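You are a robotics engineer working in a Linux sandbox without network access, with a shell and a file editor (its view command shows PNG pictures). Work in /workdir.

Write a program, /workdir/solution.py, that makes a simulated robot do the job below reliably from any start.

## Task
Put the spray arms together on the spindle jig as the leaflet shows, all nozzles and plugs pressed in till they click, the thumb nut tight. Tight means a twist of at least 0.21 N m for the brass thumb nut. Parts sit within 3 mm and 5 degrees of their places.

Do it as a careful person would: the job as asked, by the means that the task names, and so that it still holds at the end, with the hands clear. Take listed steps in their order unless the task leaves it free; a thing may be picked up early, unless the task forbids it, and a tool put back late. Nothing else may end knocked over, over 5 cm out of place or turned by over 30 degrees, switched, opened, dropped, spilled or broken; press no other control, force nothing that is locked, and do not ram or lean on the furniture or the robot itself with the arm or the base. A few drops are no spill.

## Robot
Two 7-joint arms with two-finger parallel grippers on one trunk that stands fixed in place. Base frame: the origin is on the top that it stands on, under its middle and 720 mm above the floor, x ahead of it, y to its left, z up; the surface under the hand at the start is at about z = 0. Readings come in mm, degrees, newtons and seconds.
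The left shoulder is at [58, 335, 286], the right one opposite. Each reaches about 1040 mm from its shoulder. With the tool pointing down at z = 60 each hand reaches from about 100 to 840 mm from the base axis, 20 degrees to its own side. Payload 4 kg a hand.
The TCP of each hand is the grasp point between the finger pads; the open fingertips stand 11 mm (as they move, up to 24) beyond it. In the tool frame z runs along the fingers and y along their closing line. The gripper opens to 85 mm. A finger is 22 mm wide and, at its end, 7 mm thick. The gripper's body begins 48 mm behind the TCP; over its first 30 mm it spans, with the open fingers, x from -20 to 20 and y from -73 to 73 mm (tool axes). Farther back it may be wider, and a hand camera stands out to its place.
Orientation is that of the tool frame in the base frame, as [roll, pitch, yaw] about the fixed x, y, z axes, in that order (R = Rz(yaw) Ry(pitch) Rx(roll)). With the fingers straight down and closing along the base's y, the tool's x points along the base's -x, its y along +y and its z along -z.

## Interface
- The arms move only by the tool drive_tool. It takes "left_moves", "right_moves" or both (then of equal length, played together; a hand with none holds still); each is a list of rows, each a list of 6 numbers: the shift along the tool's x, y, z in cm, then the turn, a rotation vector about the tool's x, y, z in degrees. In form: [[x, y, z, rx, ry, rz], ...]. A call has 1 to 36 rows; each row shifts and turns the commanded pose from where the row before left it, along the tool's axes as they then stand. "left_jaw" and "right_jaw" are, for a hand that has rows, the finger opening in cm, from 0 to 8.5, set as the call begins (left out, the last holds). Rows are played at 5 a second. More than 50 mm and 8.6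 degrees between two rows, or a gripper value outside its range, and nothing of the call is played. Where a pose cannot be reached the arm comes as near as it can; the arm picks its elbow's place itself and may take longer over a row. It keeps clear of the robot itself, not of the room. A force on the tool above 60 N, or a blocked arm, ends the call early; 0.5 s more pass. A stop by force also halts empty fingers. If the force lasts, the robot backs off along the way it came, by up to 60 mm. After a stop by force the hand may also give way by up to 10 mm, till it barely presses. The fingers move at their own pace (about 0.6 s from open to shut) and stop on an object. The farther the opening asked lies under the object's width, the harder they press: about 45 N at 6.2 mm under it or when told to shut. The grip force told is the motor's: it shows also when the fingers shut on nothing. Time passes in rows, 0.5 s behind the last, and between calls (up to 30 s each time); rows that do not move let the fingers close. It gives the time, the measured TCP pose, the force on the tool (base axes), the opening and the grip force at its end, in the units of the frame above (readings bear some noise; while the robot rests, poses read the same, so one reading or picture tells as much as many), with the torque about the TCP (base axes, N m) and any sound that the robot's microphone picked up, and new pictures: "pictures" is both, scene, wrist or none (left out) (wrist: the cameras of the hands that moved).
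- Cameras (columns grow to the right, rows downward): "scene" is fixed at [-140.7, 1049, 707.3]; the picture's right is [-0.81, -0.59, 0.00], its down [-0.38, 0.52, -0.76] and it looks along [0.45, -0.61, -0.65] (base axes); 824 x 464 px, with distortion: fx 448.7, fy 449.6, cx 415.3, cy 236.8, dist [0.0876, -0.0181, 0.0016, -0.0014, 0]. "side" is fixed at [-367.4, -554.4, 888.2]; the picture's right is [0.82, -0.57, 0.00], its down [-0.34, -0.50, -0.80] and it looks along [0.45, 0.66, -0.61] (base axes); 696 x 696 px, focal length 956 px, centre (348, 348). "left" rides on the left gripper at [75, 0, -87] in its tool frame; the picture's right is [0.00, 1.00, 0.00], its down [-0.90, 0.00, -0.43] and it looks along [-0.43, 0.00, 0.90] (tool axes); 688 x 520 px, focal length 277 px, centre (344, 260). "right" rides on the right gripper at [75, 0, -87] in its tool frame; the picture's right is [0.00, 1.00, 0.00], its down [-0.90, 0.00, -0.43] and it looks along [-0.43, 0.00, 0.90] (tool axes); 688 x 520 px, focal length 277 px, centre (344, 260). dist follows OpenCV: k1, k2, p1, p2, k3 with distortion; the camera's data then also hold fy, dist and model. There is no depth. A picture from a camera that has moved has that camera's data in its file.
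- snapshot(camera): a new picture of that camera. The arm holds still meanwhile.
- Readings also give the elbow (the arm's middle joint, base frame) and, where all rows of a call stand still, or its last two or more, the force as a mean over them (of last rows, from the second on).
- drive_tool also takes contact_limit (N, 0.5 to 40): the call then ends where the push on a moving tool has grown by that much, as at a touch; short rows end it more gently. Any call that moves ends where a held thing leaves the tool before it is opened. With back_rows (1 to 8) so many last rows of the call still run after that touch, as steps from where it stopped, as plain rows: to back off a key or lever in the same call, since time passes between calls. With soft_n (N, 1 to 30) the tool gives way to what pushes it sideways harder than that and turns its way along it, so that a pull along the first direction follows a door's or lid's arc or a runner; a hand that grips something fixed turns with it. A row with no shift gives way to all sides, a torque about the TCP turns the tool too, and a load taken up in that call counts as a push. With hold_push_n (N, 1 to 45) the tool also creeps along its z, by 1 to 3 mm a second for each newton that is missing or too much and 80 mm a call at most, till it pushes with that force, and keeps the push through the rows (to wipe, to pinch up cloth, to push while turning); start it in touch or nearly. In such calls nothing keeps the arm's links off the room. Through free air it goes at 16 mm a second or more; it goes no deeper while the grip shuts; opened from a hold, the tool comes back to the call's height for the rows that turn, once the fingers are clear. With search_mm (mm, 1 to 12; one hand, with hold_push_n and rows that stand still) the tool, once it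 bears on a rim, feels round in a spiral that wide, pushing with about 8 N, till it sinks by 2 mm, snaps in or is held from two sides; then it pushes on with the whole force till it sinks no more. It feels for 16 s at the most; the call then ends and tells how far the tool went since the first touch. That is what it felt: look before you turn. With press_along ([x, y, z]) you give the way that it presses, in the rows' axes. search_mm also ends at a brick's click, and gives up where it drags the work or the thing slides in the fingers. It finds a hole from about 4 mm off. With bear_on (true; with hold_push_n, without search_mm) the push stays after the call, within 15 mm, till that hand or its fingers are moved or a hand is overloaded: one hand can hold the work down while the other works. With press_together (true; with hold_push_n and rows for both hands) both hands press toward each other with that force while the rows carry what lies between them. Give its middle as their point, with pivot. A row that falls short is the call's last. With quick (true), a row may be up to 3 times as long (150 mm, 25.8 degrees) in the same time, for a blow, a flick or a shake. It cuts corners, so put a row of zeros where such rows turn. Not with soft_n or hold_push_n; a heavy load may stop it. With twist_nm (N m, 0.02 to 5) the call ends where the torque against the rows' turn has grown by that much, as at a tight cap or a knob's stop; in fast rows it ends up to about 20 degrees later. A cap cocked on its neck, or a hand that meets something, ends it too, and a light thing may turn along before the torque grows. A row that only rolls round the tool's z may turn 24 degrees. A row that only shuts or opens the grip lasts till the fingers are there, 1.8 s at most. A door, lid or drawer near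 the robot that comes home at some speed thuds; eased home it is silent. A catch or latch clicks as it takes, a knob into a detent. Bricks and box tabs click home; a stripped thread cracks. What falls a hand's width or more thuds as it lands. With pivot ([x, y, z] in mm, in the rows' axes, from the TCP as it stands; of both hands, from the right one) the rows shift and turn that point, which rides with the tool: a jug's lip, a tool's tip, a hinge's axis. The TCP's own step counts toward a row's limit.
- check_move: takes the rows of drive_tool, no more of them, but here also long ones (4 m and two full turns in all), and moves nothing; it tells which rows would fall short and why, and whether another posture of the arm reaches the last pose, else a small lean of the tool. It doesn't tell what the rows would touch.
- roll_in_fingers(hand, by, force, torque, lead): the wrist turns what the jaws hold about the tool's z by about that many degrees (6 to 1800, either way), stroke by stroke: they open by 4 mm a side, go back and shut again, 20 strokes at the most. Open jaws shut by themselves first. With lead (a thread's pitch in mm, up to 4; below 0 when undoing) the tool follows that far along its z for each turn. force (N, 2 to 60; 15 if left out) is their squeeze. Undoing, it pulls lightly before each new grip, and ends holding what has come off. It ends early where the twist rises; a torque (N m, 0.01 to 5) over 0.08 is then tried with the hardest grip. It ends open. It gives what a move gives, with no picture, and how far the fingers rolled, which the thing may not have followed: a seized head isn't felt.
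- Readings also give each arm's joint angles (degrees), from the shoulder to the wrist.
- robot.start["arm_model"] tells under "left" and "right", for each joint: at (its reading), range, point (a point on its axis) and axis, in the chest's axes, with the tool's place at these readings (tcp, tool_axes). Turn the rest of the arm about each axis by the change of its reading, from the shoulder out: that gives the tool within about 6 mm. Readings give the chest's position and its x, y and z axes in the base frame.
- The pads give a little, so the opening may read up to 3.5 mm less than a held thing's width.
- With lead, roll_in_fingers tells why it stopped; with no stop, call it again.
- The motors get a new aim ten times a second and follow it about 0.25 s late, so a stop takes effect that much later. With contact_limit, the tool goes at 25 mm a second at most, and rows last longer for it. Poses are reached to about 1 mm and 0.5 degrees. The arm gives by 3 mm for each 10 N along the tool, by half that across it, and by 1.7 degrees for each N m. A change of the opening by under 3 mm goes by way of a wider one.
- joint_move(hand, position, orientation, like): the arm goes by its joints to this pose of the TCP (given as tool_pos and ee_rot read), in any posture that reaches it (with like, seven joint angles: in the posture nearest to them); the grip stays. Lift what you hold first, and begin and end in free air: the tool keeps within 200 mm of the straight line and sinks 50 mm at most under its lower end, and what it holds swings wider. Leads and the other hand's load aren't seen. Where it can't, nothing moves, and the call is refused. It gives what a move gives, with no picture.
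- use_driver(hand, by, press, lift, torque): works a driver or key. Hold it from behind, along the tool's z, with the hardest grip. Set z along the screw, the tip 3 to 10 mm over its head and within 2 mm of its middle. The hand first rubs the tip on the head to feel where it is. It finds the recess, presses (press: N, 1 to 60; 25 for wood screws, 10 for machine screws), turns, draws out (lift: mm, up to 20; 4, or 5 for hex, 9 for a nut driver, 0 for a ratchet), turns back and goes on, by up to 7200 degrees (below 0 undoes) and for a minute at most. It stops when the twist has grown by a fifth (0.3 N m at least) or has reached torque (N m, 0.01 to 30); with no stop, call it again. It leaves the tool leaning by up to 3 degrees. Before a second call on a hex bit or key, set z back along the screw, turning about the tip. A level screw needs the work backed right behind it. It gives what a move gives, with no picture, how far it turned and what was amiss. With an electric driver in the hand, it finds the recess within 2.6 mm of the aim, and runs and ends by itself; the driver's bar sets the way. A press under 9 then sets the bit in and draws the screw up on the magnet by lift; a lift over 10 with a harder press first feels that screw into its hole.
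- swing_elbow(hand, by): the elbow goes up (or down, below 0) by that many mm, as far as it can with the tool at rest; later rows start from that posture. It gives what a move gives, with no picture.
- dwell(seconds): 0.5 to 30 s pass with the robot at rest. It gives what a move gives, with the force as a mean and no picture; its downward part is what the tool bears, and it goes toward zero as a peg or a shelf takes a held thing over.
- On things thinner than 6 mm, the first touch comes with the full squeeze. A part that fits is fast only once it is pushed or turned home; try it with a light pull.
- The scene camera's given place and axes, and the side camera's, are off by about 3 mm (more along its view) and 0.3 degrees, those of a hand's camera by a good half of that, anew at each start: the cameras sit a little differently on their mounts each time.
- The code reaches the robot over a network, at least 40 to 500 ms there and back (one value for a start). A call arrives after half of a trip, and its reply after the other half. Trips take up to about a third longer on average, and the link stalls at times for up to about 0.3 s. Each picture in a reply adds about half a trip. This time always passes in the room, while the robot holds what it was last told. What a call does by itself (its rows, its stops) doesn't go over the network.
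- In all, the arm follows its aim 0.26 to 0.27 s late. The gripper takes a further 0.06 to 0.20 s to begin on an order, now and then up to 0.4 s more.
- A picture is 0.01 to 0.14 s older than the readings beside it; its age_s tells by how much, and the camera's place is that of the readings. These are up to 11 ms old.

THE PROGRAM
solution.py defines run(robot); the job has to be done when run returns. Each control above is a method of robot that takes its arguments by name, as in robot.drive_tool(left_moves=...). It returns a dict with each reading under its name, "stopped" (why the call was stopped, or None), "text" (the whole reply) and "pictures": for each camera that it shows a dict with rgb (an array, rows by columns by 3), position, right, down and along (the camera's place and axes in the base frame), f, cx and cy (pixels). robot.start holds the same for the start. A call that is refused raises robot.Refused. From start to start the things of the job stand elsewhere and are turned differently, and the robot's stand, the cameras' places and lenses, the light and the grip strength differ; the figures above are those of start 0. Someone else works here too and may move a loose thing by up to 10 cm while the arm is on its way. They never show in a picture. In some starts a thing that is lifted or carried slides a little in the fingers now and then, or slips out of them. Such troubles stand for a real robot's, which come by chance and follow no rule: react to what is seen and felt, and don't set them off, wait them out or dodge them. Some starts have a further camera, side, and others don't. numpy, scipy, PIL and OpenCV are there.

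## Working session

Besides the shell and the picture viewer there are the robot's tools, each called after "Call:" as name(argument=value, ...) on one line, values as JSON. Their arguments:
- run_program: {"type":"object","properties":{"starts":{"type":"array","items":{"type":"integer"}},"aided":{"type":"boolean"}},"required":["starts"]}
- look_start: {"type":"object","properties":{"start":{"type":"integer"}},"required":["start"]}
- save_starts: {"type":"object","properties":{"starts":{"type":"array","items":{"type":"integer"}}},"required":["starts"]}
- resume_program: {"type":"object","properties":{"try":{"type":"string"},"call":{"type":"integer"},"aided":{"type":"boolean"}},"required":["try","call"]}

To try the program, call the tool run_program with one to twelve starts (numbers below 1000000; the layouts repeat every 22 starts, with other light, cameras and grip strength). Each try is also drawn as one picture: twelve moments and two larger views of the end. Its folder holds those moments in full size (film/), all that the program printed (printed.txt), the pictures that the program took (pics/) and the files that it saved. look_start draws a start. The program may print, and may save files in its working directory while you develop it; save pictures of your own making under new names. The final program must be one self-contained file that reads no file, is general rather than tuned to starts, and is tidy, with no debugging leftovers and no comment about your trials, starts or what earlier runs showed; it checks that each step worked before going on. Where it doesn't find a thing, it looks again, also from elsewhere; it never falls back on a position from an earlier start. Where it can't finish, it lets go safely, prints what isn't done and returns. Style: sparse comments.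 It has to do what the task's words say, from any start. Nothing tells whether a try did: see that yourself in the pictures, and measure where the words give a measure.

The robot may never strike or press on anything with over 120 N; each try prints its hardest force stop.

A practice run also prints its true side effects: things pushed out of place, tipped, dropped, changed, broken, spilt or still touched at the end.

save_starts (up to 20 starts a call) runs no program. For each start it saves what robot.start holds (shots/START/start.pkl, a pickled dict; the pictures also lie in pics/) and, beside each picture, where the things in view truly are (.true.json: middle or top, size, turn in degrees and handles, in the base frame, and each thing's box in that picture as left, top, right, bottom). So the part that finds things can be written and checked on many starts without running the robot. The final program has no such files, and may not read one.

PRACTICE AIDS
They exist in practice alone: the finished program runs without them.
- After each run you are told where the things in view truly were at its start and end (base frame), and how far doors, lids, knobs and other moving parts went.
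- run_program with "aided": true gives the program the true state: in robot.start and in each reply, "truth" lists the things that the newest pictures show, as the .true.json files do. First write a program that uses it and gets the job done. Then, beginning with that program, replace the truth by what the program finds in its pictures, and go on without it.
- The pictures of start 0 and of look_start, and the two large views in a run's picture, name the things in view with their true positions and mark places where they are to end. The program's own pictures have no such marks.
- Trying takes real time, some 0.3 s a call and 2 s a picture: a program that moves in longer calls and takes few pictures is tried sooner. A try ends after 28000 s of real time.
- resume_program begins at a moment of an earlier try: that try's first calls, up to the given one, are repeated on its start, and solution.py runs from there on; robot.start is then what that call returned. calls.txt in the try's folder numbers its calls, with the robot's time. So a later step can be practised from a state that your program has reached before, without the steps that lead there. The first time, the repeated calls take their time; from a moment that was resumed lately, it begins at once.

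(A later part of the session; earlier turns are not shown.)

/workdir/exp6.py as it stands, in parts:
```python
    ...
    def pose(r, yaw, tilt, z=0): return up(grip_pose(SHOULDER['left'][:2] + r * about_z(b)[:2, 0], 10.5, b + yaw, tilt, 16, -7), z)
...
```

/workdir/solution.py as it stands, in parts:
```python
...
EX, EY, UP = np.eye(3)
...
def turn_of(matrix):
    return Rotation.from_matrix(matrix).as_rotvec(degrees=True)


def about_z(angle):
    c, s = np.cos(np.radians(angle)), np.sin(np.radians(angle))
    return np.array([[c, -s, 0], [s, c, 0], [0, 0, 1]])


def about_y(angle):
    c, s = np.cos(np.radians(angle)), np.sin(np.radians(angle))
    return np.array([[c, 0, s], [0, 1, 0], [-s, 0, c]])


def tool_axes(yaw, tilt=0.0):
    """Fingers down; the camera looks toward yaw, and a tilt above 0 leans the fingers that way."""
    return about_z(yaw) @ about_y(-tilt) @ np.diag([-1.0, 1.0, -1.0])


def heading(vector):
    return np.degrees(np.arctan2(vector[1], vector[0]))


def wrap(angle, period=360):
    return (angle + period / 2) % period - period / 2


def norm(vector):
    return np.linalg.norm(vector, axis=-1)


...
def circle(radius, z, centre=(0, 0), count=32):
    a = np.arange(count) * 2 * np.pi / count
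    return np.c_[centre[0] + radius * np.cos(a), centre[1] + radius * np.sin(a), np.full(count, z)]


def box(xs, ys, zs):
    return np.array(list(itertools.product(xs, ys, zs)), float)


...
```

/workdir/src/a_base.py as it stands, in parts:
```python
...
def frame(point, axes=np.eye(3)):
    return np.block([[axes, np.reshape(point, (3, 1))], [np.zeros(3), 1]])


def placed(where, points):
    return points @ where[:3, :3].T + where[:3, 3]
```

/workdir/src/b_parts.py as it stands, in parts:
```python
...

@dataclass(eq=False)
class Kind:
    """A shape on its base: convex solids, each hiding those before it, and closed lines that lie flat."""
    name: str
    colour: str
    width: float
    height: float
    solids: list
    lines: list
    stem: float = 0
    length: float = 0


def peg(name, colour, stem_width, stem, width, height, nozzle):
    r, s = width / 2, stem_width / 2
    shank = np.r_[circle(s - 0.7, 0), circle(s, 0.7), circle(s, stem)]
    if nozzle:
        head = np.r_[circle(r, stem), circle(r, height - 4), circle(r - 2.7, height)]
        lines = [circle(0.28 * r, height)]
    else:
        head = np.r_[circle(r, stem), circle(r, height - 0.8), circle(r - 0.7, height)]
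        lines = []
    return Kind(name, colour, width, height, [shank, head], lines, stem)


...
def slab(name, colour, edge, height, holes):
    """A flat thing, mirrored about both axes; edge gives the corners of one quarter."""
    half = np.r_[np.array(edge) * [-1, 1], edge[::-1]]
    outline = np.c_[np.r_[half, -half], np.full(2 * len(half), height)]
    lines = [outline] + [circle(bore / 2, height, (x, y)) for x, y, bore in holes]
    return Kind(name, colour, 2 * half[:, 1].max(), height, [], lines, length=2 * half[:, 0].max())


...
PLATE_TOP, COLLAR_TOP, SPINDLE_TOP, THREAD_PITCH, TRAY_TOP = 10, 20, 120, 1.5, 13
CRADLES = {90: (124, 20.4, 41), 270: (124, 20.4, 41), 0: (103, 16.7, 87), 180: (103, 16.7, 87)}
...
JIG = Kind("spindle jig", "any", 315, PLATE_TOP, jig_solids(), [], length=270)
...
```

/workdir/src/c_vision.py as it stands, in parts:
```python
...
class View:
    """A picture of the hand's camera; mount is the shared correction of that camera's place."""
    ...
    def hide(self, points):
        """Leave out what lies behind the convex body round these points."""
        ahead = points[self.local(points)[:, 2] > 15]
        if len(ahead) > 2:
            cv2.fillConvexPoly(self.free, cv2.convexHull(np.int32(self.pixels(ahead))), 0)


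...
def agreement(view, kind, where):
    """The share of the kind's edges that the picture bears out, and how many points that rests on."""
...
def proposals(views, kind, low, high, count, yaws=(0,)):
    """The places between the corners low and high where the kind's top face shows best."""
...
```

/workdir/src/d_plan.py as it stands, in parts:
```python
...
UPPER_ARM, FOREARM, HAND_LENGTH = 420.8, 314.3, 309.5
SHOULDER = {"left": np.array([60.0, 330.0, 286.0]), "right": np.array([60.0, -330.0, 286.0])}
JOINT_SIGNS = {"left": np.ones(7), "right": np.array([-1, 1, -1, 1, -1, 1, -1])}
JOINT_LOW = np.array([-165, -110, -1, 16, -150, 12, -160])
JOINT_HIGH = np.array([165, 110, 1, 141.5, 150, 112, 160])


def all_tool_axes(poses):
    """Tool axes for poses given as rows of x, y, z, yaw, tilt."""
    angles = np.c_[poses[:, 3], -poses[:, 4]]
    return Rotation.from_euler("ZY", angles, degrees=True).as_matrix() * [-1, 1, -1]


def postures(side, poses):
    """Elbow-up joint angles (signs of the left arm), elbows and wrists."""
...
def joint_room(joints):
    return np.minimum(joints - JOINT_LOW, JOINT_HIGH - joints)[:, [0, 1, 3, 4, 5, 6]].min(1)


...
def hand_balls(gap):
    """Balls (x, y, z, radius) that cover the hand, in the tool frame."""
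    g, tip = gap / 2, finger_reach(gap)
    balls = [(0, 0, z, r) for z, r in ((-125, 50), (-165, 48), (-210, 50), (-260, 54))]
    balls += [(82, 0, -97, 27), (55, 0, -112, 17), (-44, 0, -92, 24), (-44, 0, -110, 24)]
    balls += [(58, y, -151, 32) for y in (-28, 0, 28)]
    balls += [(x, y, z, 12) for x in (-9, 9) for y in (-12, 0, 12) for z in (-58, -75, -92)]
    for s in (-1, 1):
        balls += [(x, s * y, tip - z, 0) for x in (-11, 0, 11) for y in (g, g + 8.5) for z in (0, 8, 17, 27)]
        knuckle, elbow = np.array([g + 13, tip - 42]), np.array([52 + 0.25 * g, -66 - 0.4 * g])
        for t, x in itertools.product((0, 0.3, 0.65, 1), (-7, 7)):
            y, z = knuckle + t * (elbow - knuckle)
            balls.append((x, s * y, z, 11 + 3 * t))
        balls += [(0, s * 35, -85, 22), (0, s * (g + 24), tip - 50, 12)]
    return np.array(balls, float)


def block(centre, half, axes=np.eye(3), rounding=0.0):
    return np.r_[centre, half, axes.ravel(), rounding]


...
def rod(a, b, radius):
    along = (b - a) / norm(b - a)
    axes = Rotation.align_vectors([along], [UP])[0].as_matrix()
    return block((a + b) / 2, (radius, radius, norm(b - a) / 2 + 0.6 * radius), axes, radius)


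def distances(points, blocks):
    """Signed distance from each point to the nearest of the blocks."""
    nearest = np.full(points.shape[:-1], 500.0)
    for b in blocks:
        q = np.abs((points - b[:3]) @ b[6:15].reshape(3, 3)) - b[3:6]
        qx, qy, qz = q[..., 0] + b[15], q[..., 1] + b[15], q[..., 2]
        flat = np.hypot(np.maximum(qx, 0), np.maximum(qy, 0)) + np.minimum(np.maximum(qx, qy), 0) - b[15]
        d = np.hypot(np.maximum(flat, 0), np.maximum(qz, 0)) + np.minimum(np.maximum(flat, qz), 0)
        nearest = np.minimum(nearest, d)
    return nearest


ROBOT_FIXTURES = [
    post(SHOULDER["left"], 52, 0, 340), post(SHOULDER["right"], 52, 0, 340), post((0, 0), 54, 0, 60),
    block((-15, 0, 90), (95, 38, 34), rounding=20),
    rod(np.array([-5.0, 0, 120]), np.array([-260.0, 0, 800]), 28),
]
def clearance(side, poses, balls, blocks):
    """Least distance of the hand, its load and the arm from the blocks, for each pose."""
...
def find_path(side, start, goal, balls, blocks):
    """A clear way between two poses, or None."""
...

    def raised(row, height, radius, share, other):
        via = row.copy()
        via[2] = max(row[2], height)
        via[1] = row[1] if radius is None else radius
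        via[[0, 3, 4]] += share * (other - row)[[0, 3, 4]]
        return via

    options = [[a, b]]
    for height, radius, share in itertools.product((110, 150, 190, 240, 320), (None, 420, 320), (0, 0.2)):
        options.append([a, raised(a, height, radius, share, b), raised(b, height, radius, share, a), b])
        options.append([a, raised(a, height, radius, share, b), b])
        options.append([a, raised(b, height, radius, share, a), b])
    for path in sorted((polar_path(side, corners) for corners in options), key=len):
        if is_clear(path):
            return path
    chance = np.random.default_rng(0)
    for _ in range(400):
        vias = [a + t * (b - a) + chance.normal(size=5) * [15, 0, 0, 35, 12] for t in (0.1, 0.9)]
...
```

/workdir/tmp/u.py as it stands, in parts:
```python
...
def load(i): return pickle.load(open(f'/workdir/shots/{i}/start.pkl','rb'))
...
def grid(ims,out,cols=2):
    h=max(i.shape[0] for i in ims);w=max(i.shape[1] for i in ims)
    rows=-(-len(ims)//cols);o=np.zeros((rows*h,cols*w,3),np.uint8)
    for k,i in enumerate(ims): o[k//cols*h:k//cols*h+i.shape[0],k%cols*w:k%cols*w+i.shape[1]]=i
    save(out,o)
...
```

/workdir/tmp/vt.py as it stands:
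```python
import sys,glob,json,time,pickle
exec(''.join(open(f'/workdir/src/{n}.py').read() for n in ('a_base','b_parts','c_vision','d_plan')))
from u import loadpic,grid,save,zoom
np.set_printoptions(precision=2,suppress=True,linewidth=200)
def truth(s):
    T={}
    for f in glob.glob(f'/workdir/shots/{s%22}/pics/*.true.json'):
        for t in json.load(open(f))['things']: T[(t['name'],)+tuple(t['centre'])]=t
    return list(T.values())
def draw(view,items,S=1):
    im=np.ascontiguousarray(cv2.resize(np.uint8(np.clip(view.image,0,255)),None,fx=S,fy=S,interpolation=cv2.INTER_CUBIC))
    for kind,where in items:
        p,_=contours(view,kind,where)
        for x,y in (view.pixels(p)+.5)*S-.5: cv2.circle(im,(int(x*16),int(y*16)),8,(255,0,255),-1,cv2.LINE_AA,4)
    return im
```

```bash
cd /workdir && cat > build.sh <<'E'
#!/bin/bash
# ./build.sh [final] [extra.py] : concatenates src into solution.py ("final" strips lines marked #DBG)
cd /workdir
if [ "$1" = final ]; then cat src/[a-g]_*.py | grep -v '#DBG' > solution.py
else cat src/[a-g]_*.py src/z_debug.py $1 > solution.py; fi
python -m py_compile solution.py && wc -l solution.py
E
chmod +x build.sh
cat > src/z_debug.py <<'E'


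import os, pickle, time
np.set_printoptions(precision=2, suppress=True, linewidth=250)
LOGF = open('log.txt', 'w') if __name__ != 'offline' else None
def log(*a):
    print(*a, file=LOGF, flush=True)
def log_reply(hand, name, options, reply):
    extra = {k: v for k, v in reply.items() if not k.startswith(('left', 'right', 'chest')) and k not in ('t', 'text', 'stopped', 'pictures', 'truth', 'stops so far', 'arm_model') and not k.startswith('stopped in')}
    opts = {k: (len(v) if k.endswith('moves') else v) for k, v in options.items() if k not in ('hand', 'press_along')}
    hand.count = getattr(hand, 'count', 0) + 1
    log(f"  {reply['t']:.1f} {name[:5]}", ' '.join(f'{k[-5:]}={v}' for k, v in opts.items()), '->', hand.pose.round(1), 'F', hand.force, 'gap', hand.gap, 'J3', round(reply[hand.side + '_joint angles'][2]), (reply['stopped'] or '').replace('the force on the tool changed by as much as was asked', 'touch').split('; the commanded')[0], extra or '')
E
python - <<'E'
s=open('/workdir/src/d_plan.py').read()
s=s.replace('''JOINT_SIGNS = {"left": np.ones(7), "right": np.array([-1, 1, -1, 1, -1, 1, -1])}
JOINT_LOW = np.array([-165, -110, -1, 16, -150, 12, -160])
JOINT_HIGH = np.array([165, 110, 1, 141.5, 150, 112, 160])''','''JOINT_LOW = np.array([-165, -2, -1, 16, -150, 12, -155])
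JOINT_HIGH = np.array([165, 110, 1, 142, 150, 112, 155])''')
s=s.replace('''    balls += [(x, y, z, 12) for x in (-9, 9) for y in (-12, 0, 12) for z in (-58, -75, -92)]
''','''    balls += [(x, y, z, 12) for x in (-8, 8) for y in (-12, 0, 12) for z in (-60, -76, -92)]
    balls += [(x, 0, -50, 2) for x in (-17, 17)]
''')
s=s.replace('''    for b in blocks:
        q = np.abs''','''    low, high = points.reshape(-1, 3).min(0), points.reshape(-1, 3).max(0)
    for b in blocks:
        if norm(b[:3] - np.clip(b[:3], low, high)) - norm(b[3:6]) > 100:
            continue
        q = np.abs''')
s=s.replace('''def all_tool_axes(poses):''','''def raised(poses, height):
    return poses + [0, 0, height, 0, 0]


def all_tool_axes(poses):''')
s=s.replace("def raised(row, height, radius, share, other):","def via_near(row, height, radius, share, other):").replace("raised(a, height","via_near(a, height").replace("raised(b, height","via_near(b, height")
open('/workdir/src/d_plan.py','w').write(s)
s=open('/workdir/src/b_parts.py').read()
s=s.replace('''    length: float = 0
''','''    length: float = 0
    spans: tuple = ()
''').replace('''    return Kind(name, colour, 2 * half[:, 1].max(), height, [], lines, length=2 * half[:, 0].max())''','''    spans = [(a[0], b[1]) for a, b in zip(edge, edge[1:] or edge)]
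    return Kind(name, colour, 2 * edge[-1][1], height, [], lines, length=2 * edge[0][0], spans=spans)''')
s=s.replace('''def peg(name''','''@dataclass(eq=False)
class Thing:
    kind: Kind
    where: np.ndarray

    @property
    def middle(self):
        return placed(self.where, UP * self.kind.height / 2)


def peg(name''',1)
open('/workdir/src/b_parts.py','w').write(s)
E
cat > src/e_hand.py <<'E'


# ---------------------------------------------------------------- moving a hand

STILL = [0.0] * 6


class Trouble(Exception):
    """A step did not work out."""


class Dropped(Trouble):
    """The part has left the fingers."""


class Hand:
    def __init__(self, robot, side):
        self.robot, self.side = robot, side
        self.mount, self.sounds, self.load = np.zeros(6), "", None
        self.read(robot.start)

    def read(self, reply):
        self.point = np.array(reply[f"{self.side}_tool_pos"], float)
        self.axes = Rotation.from_euler("xyz", reply[f"{self.side}_ee_rot"], degrees=True).as_matrix()
        self.force = np.array(reply[f"{self.side}_ft_force"], float)
        self.elbow = np.array(reply[f"{self.side}_elbow"], float)
        self.gap, self.stopped = reply[f"{self.side}_finger_gap"], reply.get("stopped")
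        self.sounds += str(reply.get("heard", ""))
        yaw = heading(self.axes[:, 1]) - 90
        fingers = about_z(-yaw) @ self.axes[:, 2]
        self.pose = np.r_[self.point, yaw, np.degrees(np.arctan2(fingers[0], -fingers[2]))]

    @property
    def where(self):
        return frame(self.point, self.axes)

    def call(self, control, **options):
        reply = getattr(self.robot, control)(**options)
        self.read(reply)
        log_reply(self, control, options, reply)  #DBG
        if self.load and self.gap < self.load.kind.width - 4:
            raise Dropped(f"the {self.load.kind.name} slipped out of the fingers")
        return reply

    def drive(self, rows, gap=None, **options):
        if gap is not None:
            options[f"{self.side}_jaw"] = float(gap) / 10
        return self.call("drive_tool", **{f"{self.side}_moves": rows}, **options)

    def follow(self, poses, **options):
        points, axes = np.r_[[self.point], poses[:, :3]], np.r_[[self.axes], all_tool_axes(poses)]
        rows = [np.r_[axes[k].T @ (points[k + 1] - points[k]) / 10, turn_of(axes[k].T @ axes[k + 1])].tolist()
                for k in range(len(poses))]
        for first in range(0, len(rows), 36):
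            self.drive(rows[first:first + 36], **options)
            if self.stopped:
                break

    def move(self, pose, step=25, **options):
        """Straight to the pose, in rows of step mm."""
        change = pose - self.pose
        change[3] = wrap(change[3])
        count = int(max(norm(change[:3]) / step, norm(change[3:]) / 7)) + 1
        self.follow(self.pose + np.outer(np.arange(1, count + 1) / count, change), **options)

    def close_in(self, pose, tolerance=1.0, **options):
        for _ in range(3):
            self.move(pose, **options)
            if self.stopped or np.abs(pose[:3] - self.point).max() < tolerance:
                break

    def set_gap(self, gap):
        self.drive([STILL] * 2, gap)

    def balls(self, gap=None):
        """The hand and what it holds."""
        balls = hand_balls(max(self.gap, gap or 0))
        return np.r_[balls, thing_balls(self.load)] if self.load else balls

    def blocks(self):
        wrist = self.point - HAND_LENGTH * self.axes[:, 2]
        return [rod(SHOULDER[self.side], self.elbow, 55), rod(self.elbow, wrist, 55),
                rod(wrist, self.point - 40 * self.axes[:, 2], 95)]

    def travel(self, goal, blocks, gap=None):
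        for _ in range(4):
            path = find_path(self.side, self.pose, goal, self.balls(gap), blocks)
            if path is None:
                raise Trouble("there is no clear way for the hand")
            self.follow(path[1:], gap=gap)
            there = norm(goal[:3] - self.point) < 10 and norm(turn_of(tool_axes(*goal[3:]).T @ self.axes)) < 3
            upright = postures(self.side, self.pose[None])[1][0]
            if norm(upright - self.elbow) > (90 if there else 30):
                self.call("swing_elbow", hand=self.side, by=float(max(upright[2] - self.elbow[2], 0) + 20))
                log('   elbow off', (self.elbow - upright).round())  #DBG
            if there:
                return
        raise Trouble("the hand does not get to its place")

    def look(self):
        log('  look')  #DBG
        return View(self.robot.snapshot(camera=self.side)["pictures"][self.side], self.gap, self.mount)
E
cat >> src/d_plan.py <<'E'


def thing_blocks(thing):
    kind, axes = thing.kind, thing.where[:3, :3]
    if kind.spans:
        return [block(thing.middle, (x, y, kind.height / 2), axes) for x, y in kind.spans]
    return [block(thing.middle, (kind.width / 2, kind.width / 2, kind.height / 2), axes, kind.width / 2)]


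def thing_balls(thing):
    kind = thing.kind
    xs = np.linspace(-1, 1, 21) * (kind.length / 2 - 10) if kind.length else [0]
    zs = (kind.height / 2,) if kind.width > kind.height else (kind.width / 2, kind.height - kind.width / 2)
    centres = placed(thing.where, box(xs, (0,), zs))
    return np.c_[centres, np.full(len(centres), 16 if kind.length else kind.width / 2)]


def bench_blocks(jig):
    """The jig and what is built round it: table, leaflet stand, wall, rack and utensil board."""
    def fixed(xs, ys, zs, rounding=0.0):
        low, high = np.array([xs, ys, zs], float).T
        return block(placed(jig, (low + high) / 2), (high - low) / 2, jig[:3, :3], rounding)

    blocks = [fixed((-2000, 2000), (-2000, 2000), (-200, 0)), fixed((-135, 135), (-157, 157), (0, PLATE_TOP), 125),
              fixed((-6, 6), (-6, 6), (0, SPINDLE_TOP), 6), fixed((-17, 17), (-17, 17), (0, COLLAR_TOP), 17),
              fixed((360, 500), (-2000, 2000), (0, 50)), fixed((378, 900), (-2000, 2000), (0, 2000)),
              fixed((-160, 500), (570, 1200), (0, 2000)), fixed((-158, 192), (-900, -422), (0, 22)),
              fixed((-140, 175), (-900, -450), (0, 60)), fixed((250, 360), (-212, 212), (0, 150)),
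              block(placed(jig, np.array([272.0, 0, 112])), (40, 213, 157), jig[:3, :3] @ about_y(29.4))]
    for angle, (span, half, top) in CRADLES.items():
        axes = jig[:3, :3] @ about_z(angle)
        blocks.append(block(jig[:3, 3] + axes @ [span, 0, (top + 1) / 2], (6, half, (top + 1) / 2), axes))
    return blocks


def screens(jig):
    """Point clouds of the tall bodies that hide parts of the table."""
    heights = np.linspace(0, 1, 30)
    leaflet = placed(jig, np.concatenate([box((160 + 150 * t, 358), np.linspace(-213, 213, 15), (268 * t,)) for t in heights]))
    column = np.concatenate([circle(48, 345 * t, SHOULDER["left"]) for t in heights])
    pole = np.concatenate([circle(24, 100 + 500 * t, (-190 * t, 0)) for t in heights])
    return [leaflet, column, pole, np.r_[circle(52, 0), circle(52, 55)], box((-110, 76), (-31, 31), (90, 122))]
E
cat > src/f_bench.py <<'E'


# ---------------------------------------------------------------- keeping track of the table

CAMERA = np.array([75.0, 0, -87])
TABLE_CORNERS = np.array([(-410, -520, 0), (355, 495, 0)], float)
SURVEY_SPOTS = [(190, 380), (-50, 400), (-270, 380), (-260, 150), (-250, -140), (-190, -350), (170, -320)]


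class Bench:
    """What is known of the table, and the looking that keeps it so."""

    def __init__(self, hand):
        self.hand, self.jig, self.views = hand, None, []
        self.loose, self.mounted, self.parked = [], [], []
        self.chance = np.random.default_rng(0)

    def blocks(self, without=None):
        if self.jig is None:
            fixed = [block((0, 0, 0), (2000, 2000, 200)), block((1100, 0, 0), (500, 2000, 2000)),
                     block((0, 1320, 0), (2000, 500, 2000))]
        else:
            fixed = bench_blocks(self.jig)
        things = [b for thing in self.loose + self.mounted if thing is not without for b in thing_blocks(thing)]
        return ROBOT_FIXTURES + self.parked + fixed + things

    def look(self):
        view = self.hand.look()
        for screen in [] if self.jig is None else screens(self.jig):
            view.hide(screen)
        return view

    def look_at(self, spot, distance, radius=130):
        """A picture of the spot's surroundings, from the side where least is in the way."""
        hand, blocks = self.hand, self.blocks()
        poses = box((0,), np.arange(-180, 180, 15), (-25, -12, 0, 12, 25, 37))[:, [0, 0, 0, 1, 2]]
        axes = all_tool_axes(poses)
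        cameras = spot - distance * axes @ [-0.1, 0, 1]
        poses[:, :3] = cameras - axes @ CAMERA
        area = np.r_[[spot], circle(radius / 2, 0, spot, 6), circle(radius, 0, spot, 10)] + 15 * UP
        sights = area[:, None] + np.linspace(0.03, 0.8, 12)[:, None] * (cameras[:, None, None] - area[:, None])
        seen = (distances(sights, blocks).min(2) > 0).mean(1)
        joints = postures(hand.side, poses)[0]
        room = np.minimum(joint_room(joints), clearance(hand.side, poses, hand.balls(), blocks) - 20)
        effort = np.abs(joints - postures(hand.side, hand.pose[None])[0]).max(1)
        rating = 100 * seen + np.minimum(room, 8) - 0.1 * effort - 0.2 * np.abs(poses[:, 4] + 5)
        rating += self.chance.uniform(0, 4, len(poses))
        if room.max() < 0:
            raise Trouble("the hand cannot look there")
        hand.travel(poses[np.where(room < 0, -np.inf, rating).argmax()], blocks, gap=None if hand.load else 85)
        return self.look()

    def find_jig(self):
        """Find the jig, then measure it and the camera's mount from several sides."""
        views = []
        for x, y in ((420, 290), (420, 480), (420, 100), (250, 650)):
            self.hand.travel(np.array([x, y, 300, -90, -10.0]), self.blocks(), gap=85)
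            views.append(self.look())
            found = proposals(views, JIG, (100, -100), (550, 700), 1, range(-90, 90, 6))
            if found and found[0][0] > 0.42:
                break
        else:
            raise Trouble("the jig was not found")
        self.jig = fit(views, JIG, found[0][1], reaches=(6, 4, 3, 2))
        bearing = heading(self.jig[:3, 3] - SHOULDER["left"])
        for twist, tilt in ((-95, 0), (180, 25), (95, 0)):
            above = self.jig[:3, 3] + about_z(bearing) @ [20, 0, 175]
            self.hand.travel(np.r_[above, bearing + twist, tilt], self.blocks())
            views.append(self.look())
        self.jig = fit(views, JIG, self.jig, reaches=(4, 3, 2, 2, 1.5, 1.5), calibrate=True)
        log('jig', self.jig[:2, 3], heading(self.jig[:, 0]), self.hand.mount, np.array([agreement(v, JIG, self.jig)[0] for v in views]))  #DBG
        if np.mean([agreement(view, JIG, self.jig)[0] for view in views]) < 0.5:
            raise Trouble("the jig could not be measured")
        self.views = views[-3:]
E
cat > exp8.py <<'E'
def run(robot):
    hand, other = Hand(robot, 'left'), Hand(robot, 'right')
    bench = Bench(hand)
    other.travel(np.array([390, -520, 330, -150, 0.]), bench.blocks() + hand.blocks())
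    bench.parked = other.blocks()
    bench.find_jig()
    for x, y in SURVEY_SPOTS:
        bench.views.append(bench.look_at(placed(bench.jig, np.array([x, y, 0.])), 370))
    pickle.dump((bench.jig, hand.mount), open('jig.pkl', 'wb'))
E
./build.sh exp8.py
```

```text
757 solution.py
```

Call:
run_program(starts=[0])

```text
start 0: the program ran to its end; ended at 42 s after 23 calls; force stops 0; side effects: none; picture: runs/016_start0/film.png
truly, at the start (base frame, mm): wash arm middle [205.0, 538.0, 9.0], turned 4.0 degrees; rinse arm middle [298.0, 86.0, 8.0], turned -8.0 degrees; bearing bush middle [541.0, 581.0, 6.0], turned -140.0 degrees; spacer sleeve middle [609.0, 636.0, 14.0], turned -97.0 degrees; thrust ring middle [385.0, 10.0, 5.0], turned 40.0 degrees; wash nozzle middle [49.0, 638.0, 12.0], turned -171.0 degrees; wash nozzle middle [478.0, 579.0, 12.0], turned 77.0 degrees; wash nozzle middle [537.0, 737.0, 12.0], turned 3.0 degrees; large end plug middle [429.0, 641.0, 12.0], turned -106.0 degrees; wash nozzle middle [118.0, 695.0, 12.0], turned -39.0 degrees; wash nozzle middle [77.0, 744.0, 12.0], turned 91.0 degrees; wash nozzle middle [306.0, 774.0, 12.0], turned 154.0 degrees; large end plug middle [372.0, 741.0, 12.0], turned 174.0 degrees; rinse nozzle middle [343.0, -10.0, 12.0], turned 90.0 degrees; small end plug middle [73.0, -42.0, 12.0], turned 66.0 degrees; small end plug middle [479.0, 47.0, 12.0], turned -89.0 degrees
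truly, at the end (base frame, mm): wash arm middle [205.0, 538.0, 9.0], turned 4.0 degrees; rinse arm middle [298.0, 86.0, 8.0], turned -8.0 degrees; bearing bush middle [541.0, 581.0, 6.0], turned -140.0 degrees; thrust ring middle [385.0, 10.0, 5.0], turned 40.0 degrees; wash nozzle middle [49.0, 638.0, 12.0], turned -171.0 degrees; wash nozzle middle [478.0, 579.0, 12.0], turned 77.0 degrees; wash nozzle middle [537.0, 737.0, 12.0], turned 3.0 degrees; large end plug middle [429.0, 641.0, 12.0], turned -106.0 degrees; wash nozzle middle [118.0, 695.0, 12.0], turned -39.0 degrees; wash nozzle middle [77.0, 744.0, 12.0], turned 91.0 degrees; wash nozzle middle [306.0, 774.0, 12.0], turned 154.0 degrees; large end plug middle [372.0, 741.0, 12.0], turned 174.0 degrees; rinse nozzle middle [343.0, -10.0, 12.0], turned 90.0 degrees; small end plug middle [73.0, -42.0, 12.0], turned 66.0 degrees; small end plug middle [479.0, 47.0, 12.0], turned -89.0 degrees; rinse nozzle middle [98.0, 74.0, 12.0], turned -142.0 degrees
```

```bash
cd /workdir && grep -v look runs/016_start0/log.txt | cut -c1-200; cd tmp; python -c "
from mos import *
grid([cv2.resize(v['rgb'],None,fx=.7,fy=.7,interpolation=cv2.INTER_AREA) for v in views(0,'016')],'a.png',4)"
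```

```text
  5.0 drive moves=20 -> [ 389.4 -519.9  329.3 -150.    -0. ] F [-0.1  0.5  0.9] gap 85.2 J3 44  
  8.3 drive moves=12 t_jaw=8.5 -> [420.1 289.6 301.1 -90.3  -9.9] F [ 0.3 -0.6  0.1] gap 85.1 J3 -7  
  11.2 drive moves=4 -> [315.5 322.3 173.5 -96.7   0. ] F [-0.7  0.6  0.4] gap 85.1 J3 -3  
  15.0 drive moves=12 -> [ 315.3  320.3  175.5 -181.9   24.9] F [-0.5 -1.  -1. ] gap 85.1 J3 -17  
  18.9 drive moves=12 -> [ 314.8  322.2  174.9 -266.6    0.1] F [-0.6  0.1 -0.3] gap 85.1 J3 -30  
jig [294.75 320.06] 0.11086111333238866 [-0.26  1.29  1.06 -0.11 -0.04 -0.01] [0.88 0.83 0.84 0.85]
  23.4 drive moves=14 t_jaw=8.5 -> [ 393.3  675.2  270.1 -165.3  -11.9] F [-0.2  0.  -0.7] gap 85.1 J3 -2  
  26.7 drive moves=5 t_jaw=8.5 -> [ 210.4  700.3  282.4 -149.8    0. ] F [ 0.3 -0.8 -0.2] gap 85.1 J3 7  
  29.1 drive moves=5 t_jaw=8.5 -> [  -5.4  670.6  282.4 -135.    -0.1] F [-0.2 -0.6  1.1] gap 85.1 J3 21  
  31.5 drive moves=4 t_jaw=8.5 -> [  78.2  546.2  272.7 -119.9   24.9] F [ 0.  -0.8  1.1] gap 85.1 J3 22  
  35.8 drive moves=14 t_jaw=8.5 -> [ 103.3  118.2  273.6 -225.5   24.7] F [-1.   0.6  0.3] gap 85.1 J3 -44  
  38.1 drive moves=4 t_jaw=8.5 -> [ 124.1  -44.7  288.8 -224.7   12.3] F [-0.2  0.   0.6] gap 85.1 J3 -42  
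  41.7 drive moves=7 t_jaw=8.5 -> [ 367.3    0.4  269.2 -180.   -12.2] F [ 0.3  0.8 -0.4] gap 85.1 J3 -23  
```

View /workdir/tmp/a.png

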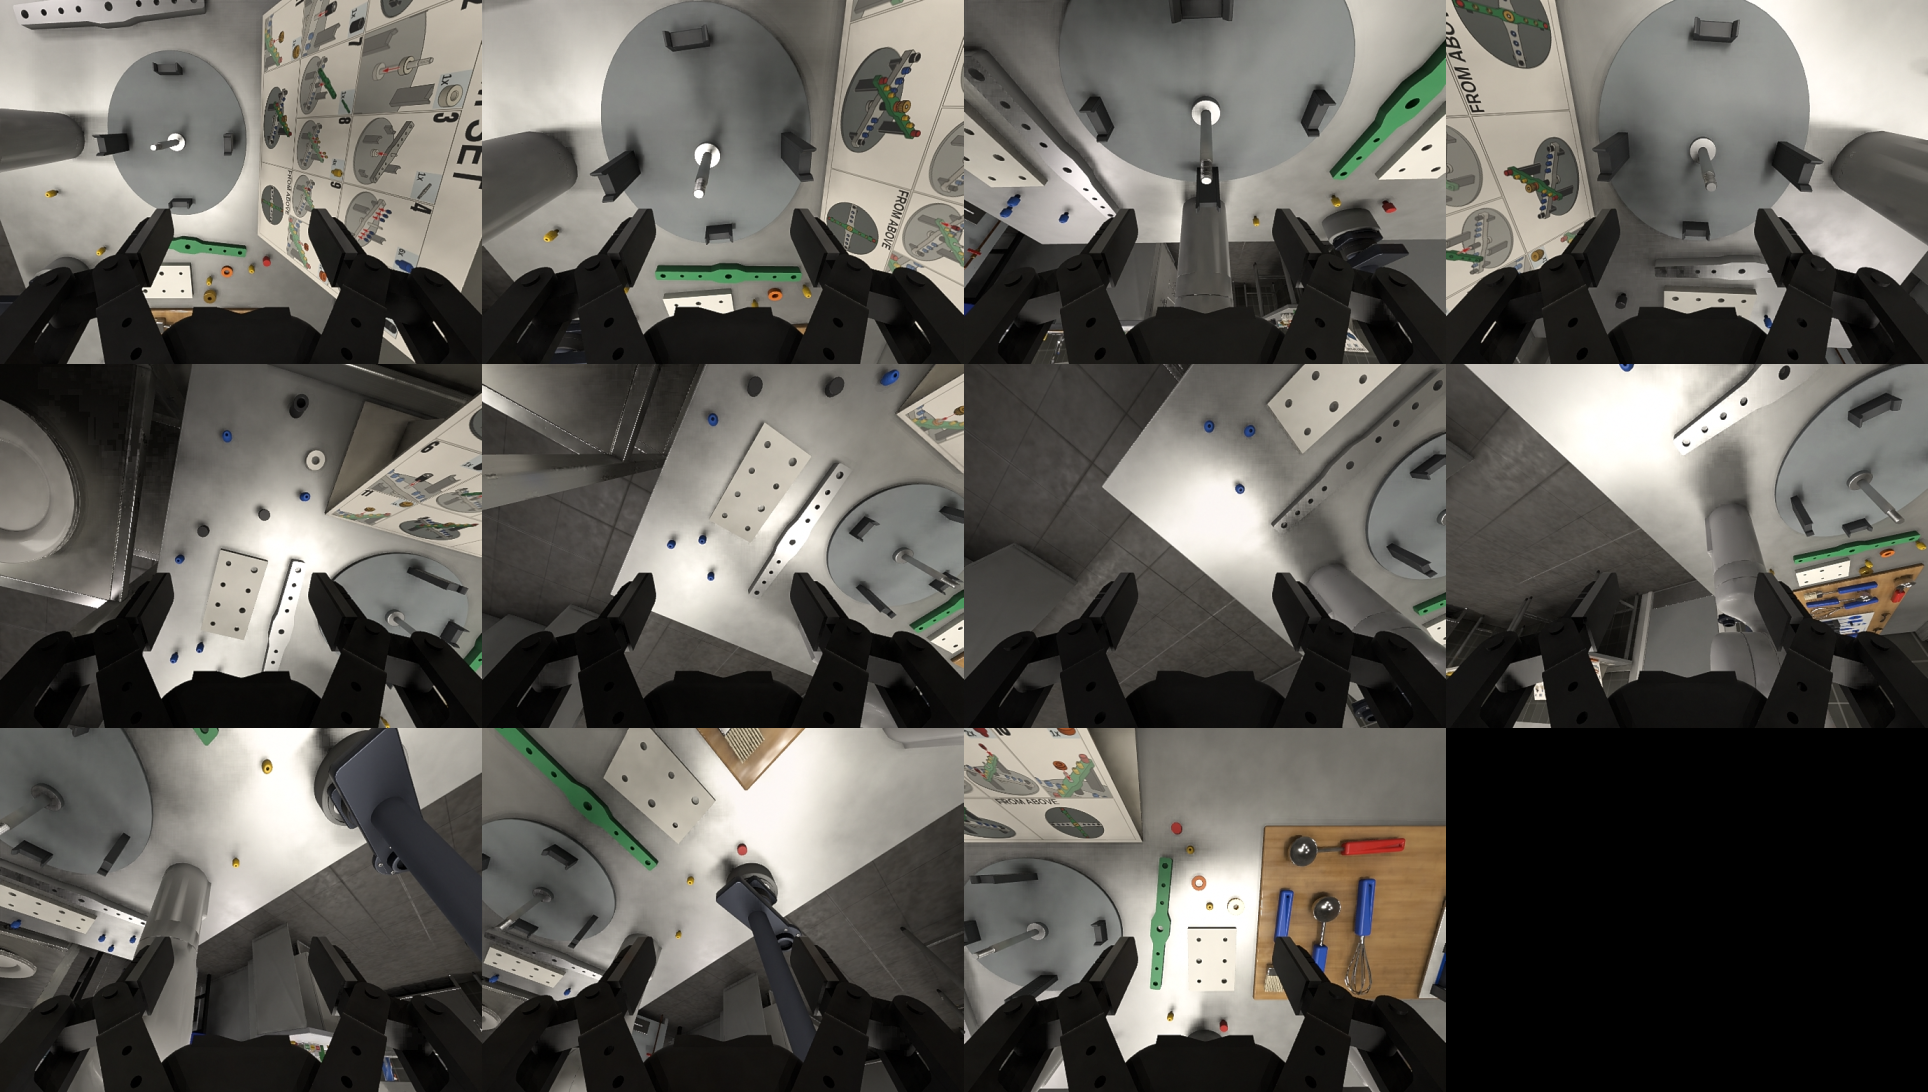

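```bash
cd /workdir && sed -i 's/^SURVEY_SPOTS.*/SURVEY_SPOTS = [(250, 330), (110, 400), (-90, 390), (-270, 360), (-260, 150), (-250, -140), (-190, -340), (40, -320),\n                (230, -320)]/' src/f_bench.py && ./build.sh exp8.py
```

```text
758 solution.py
```

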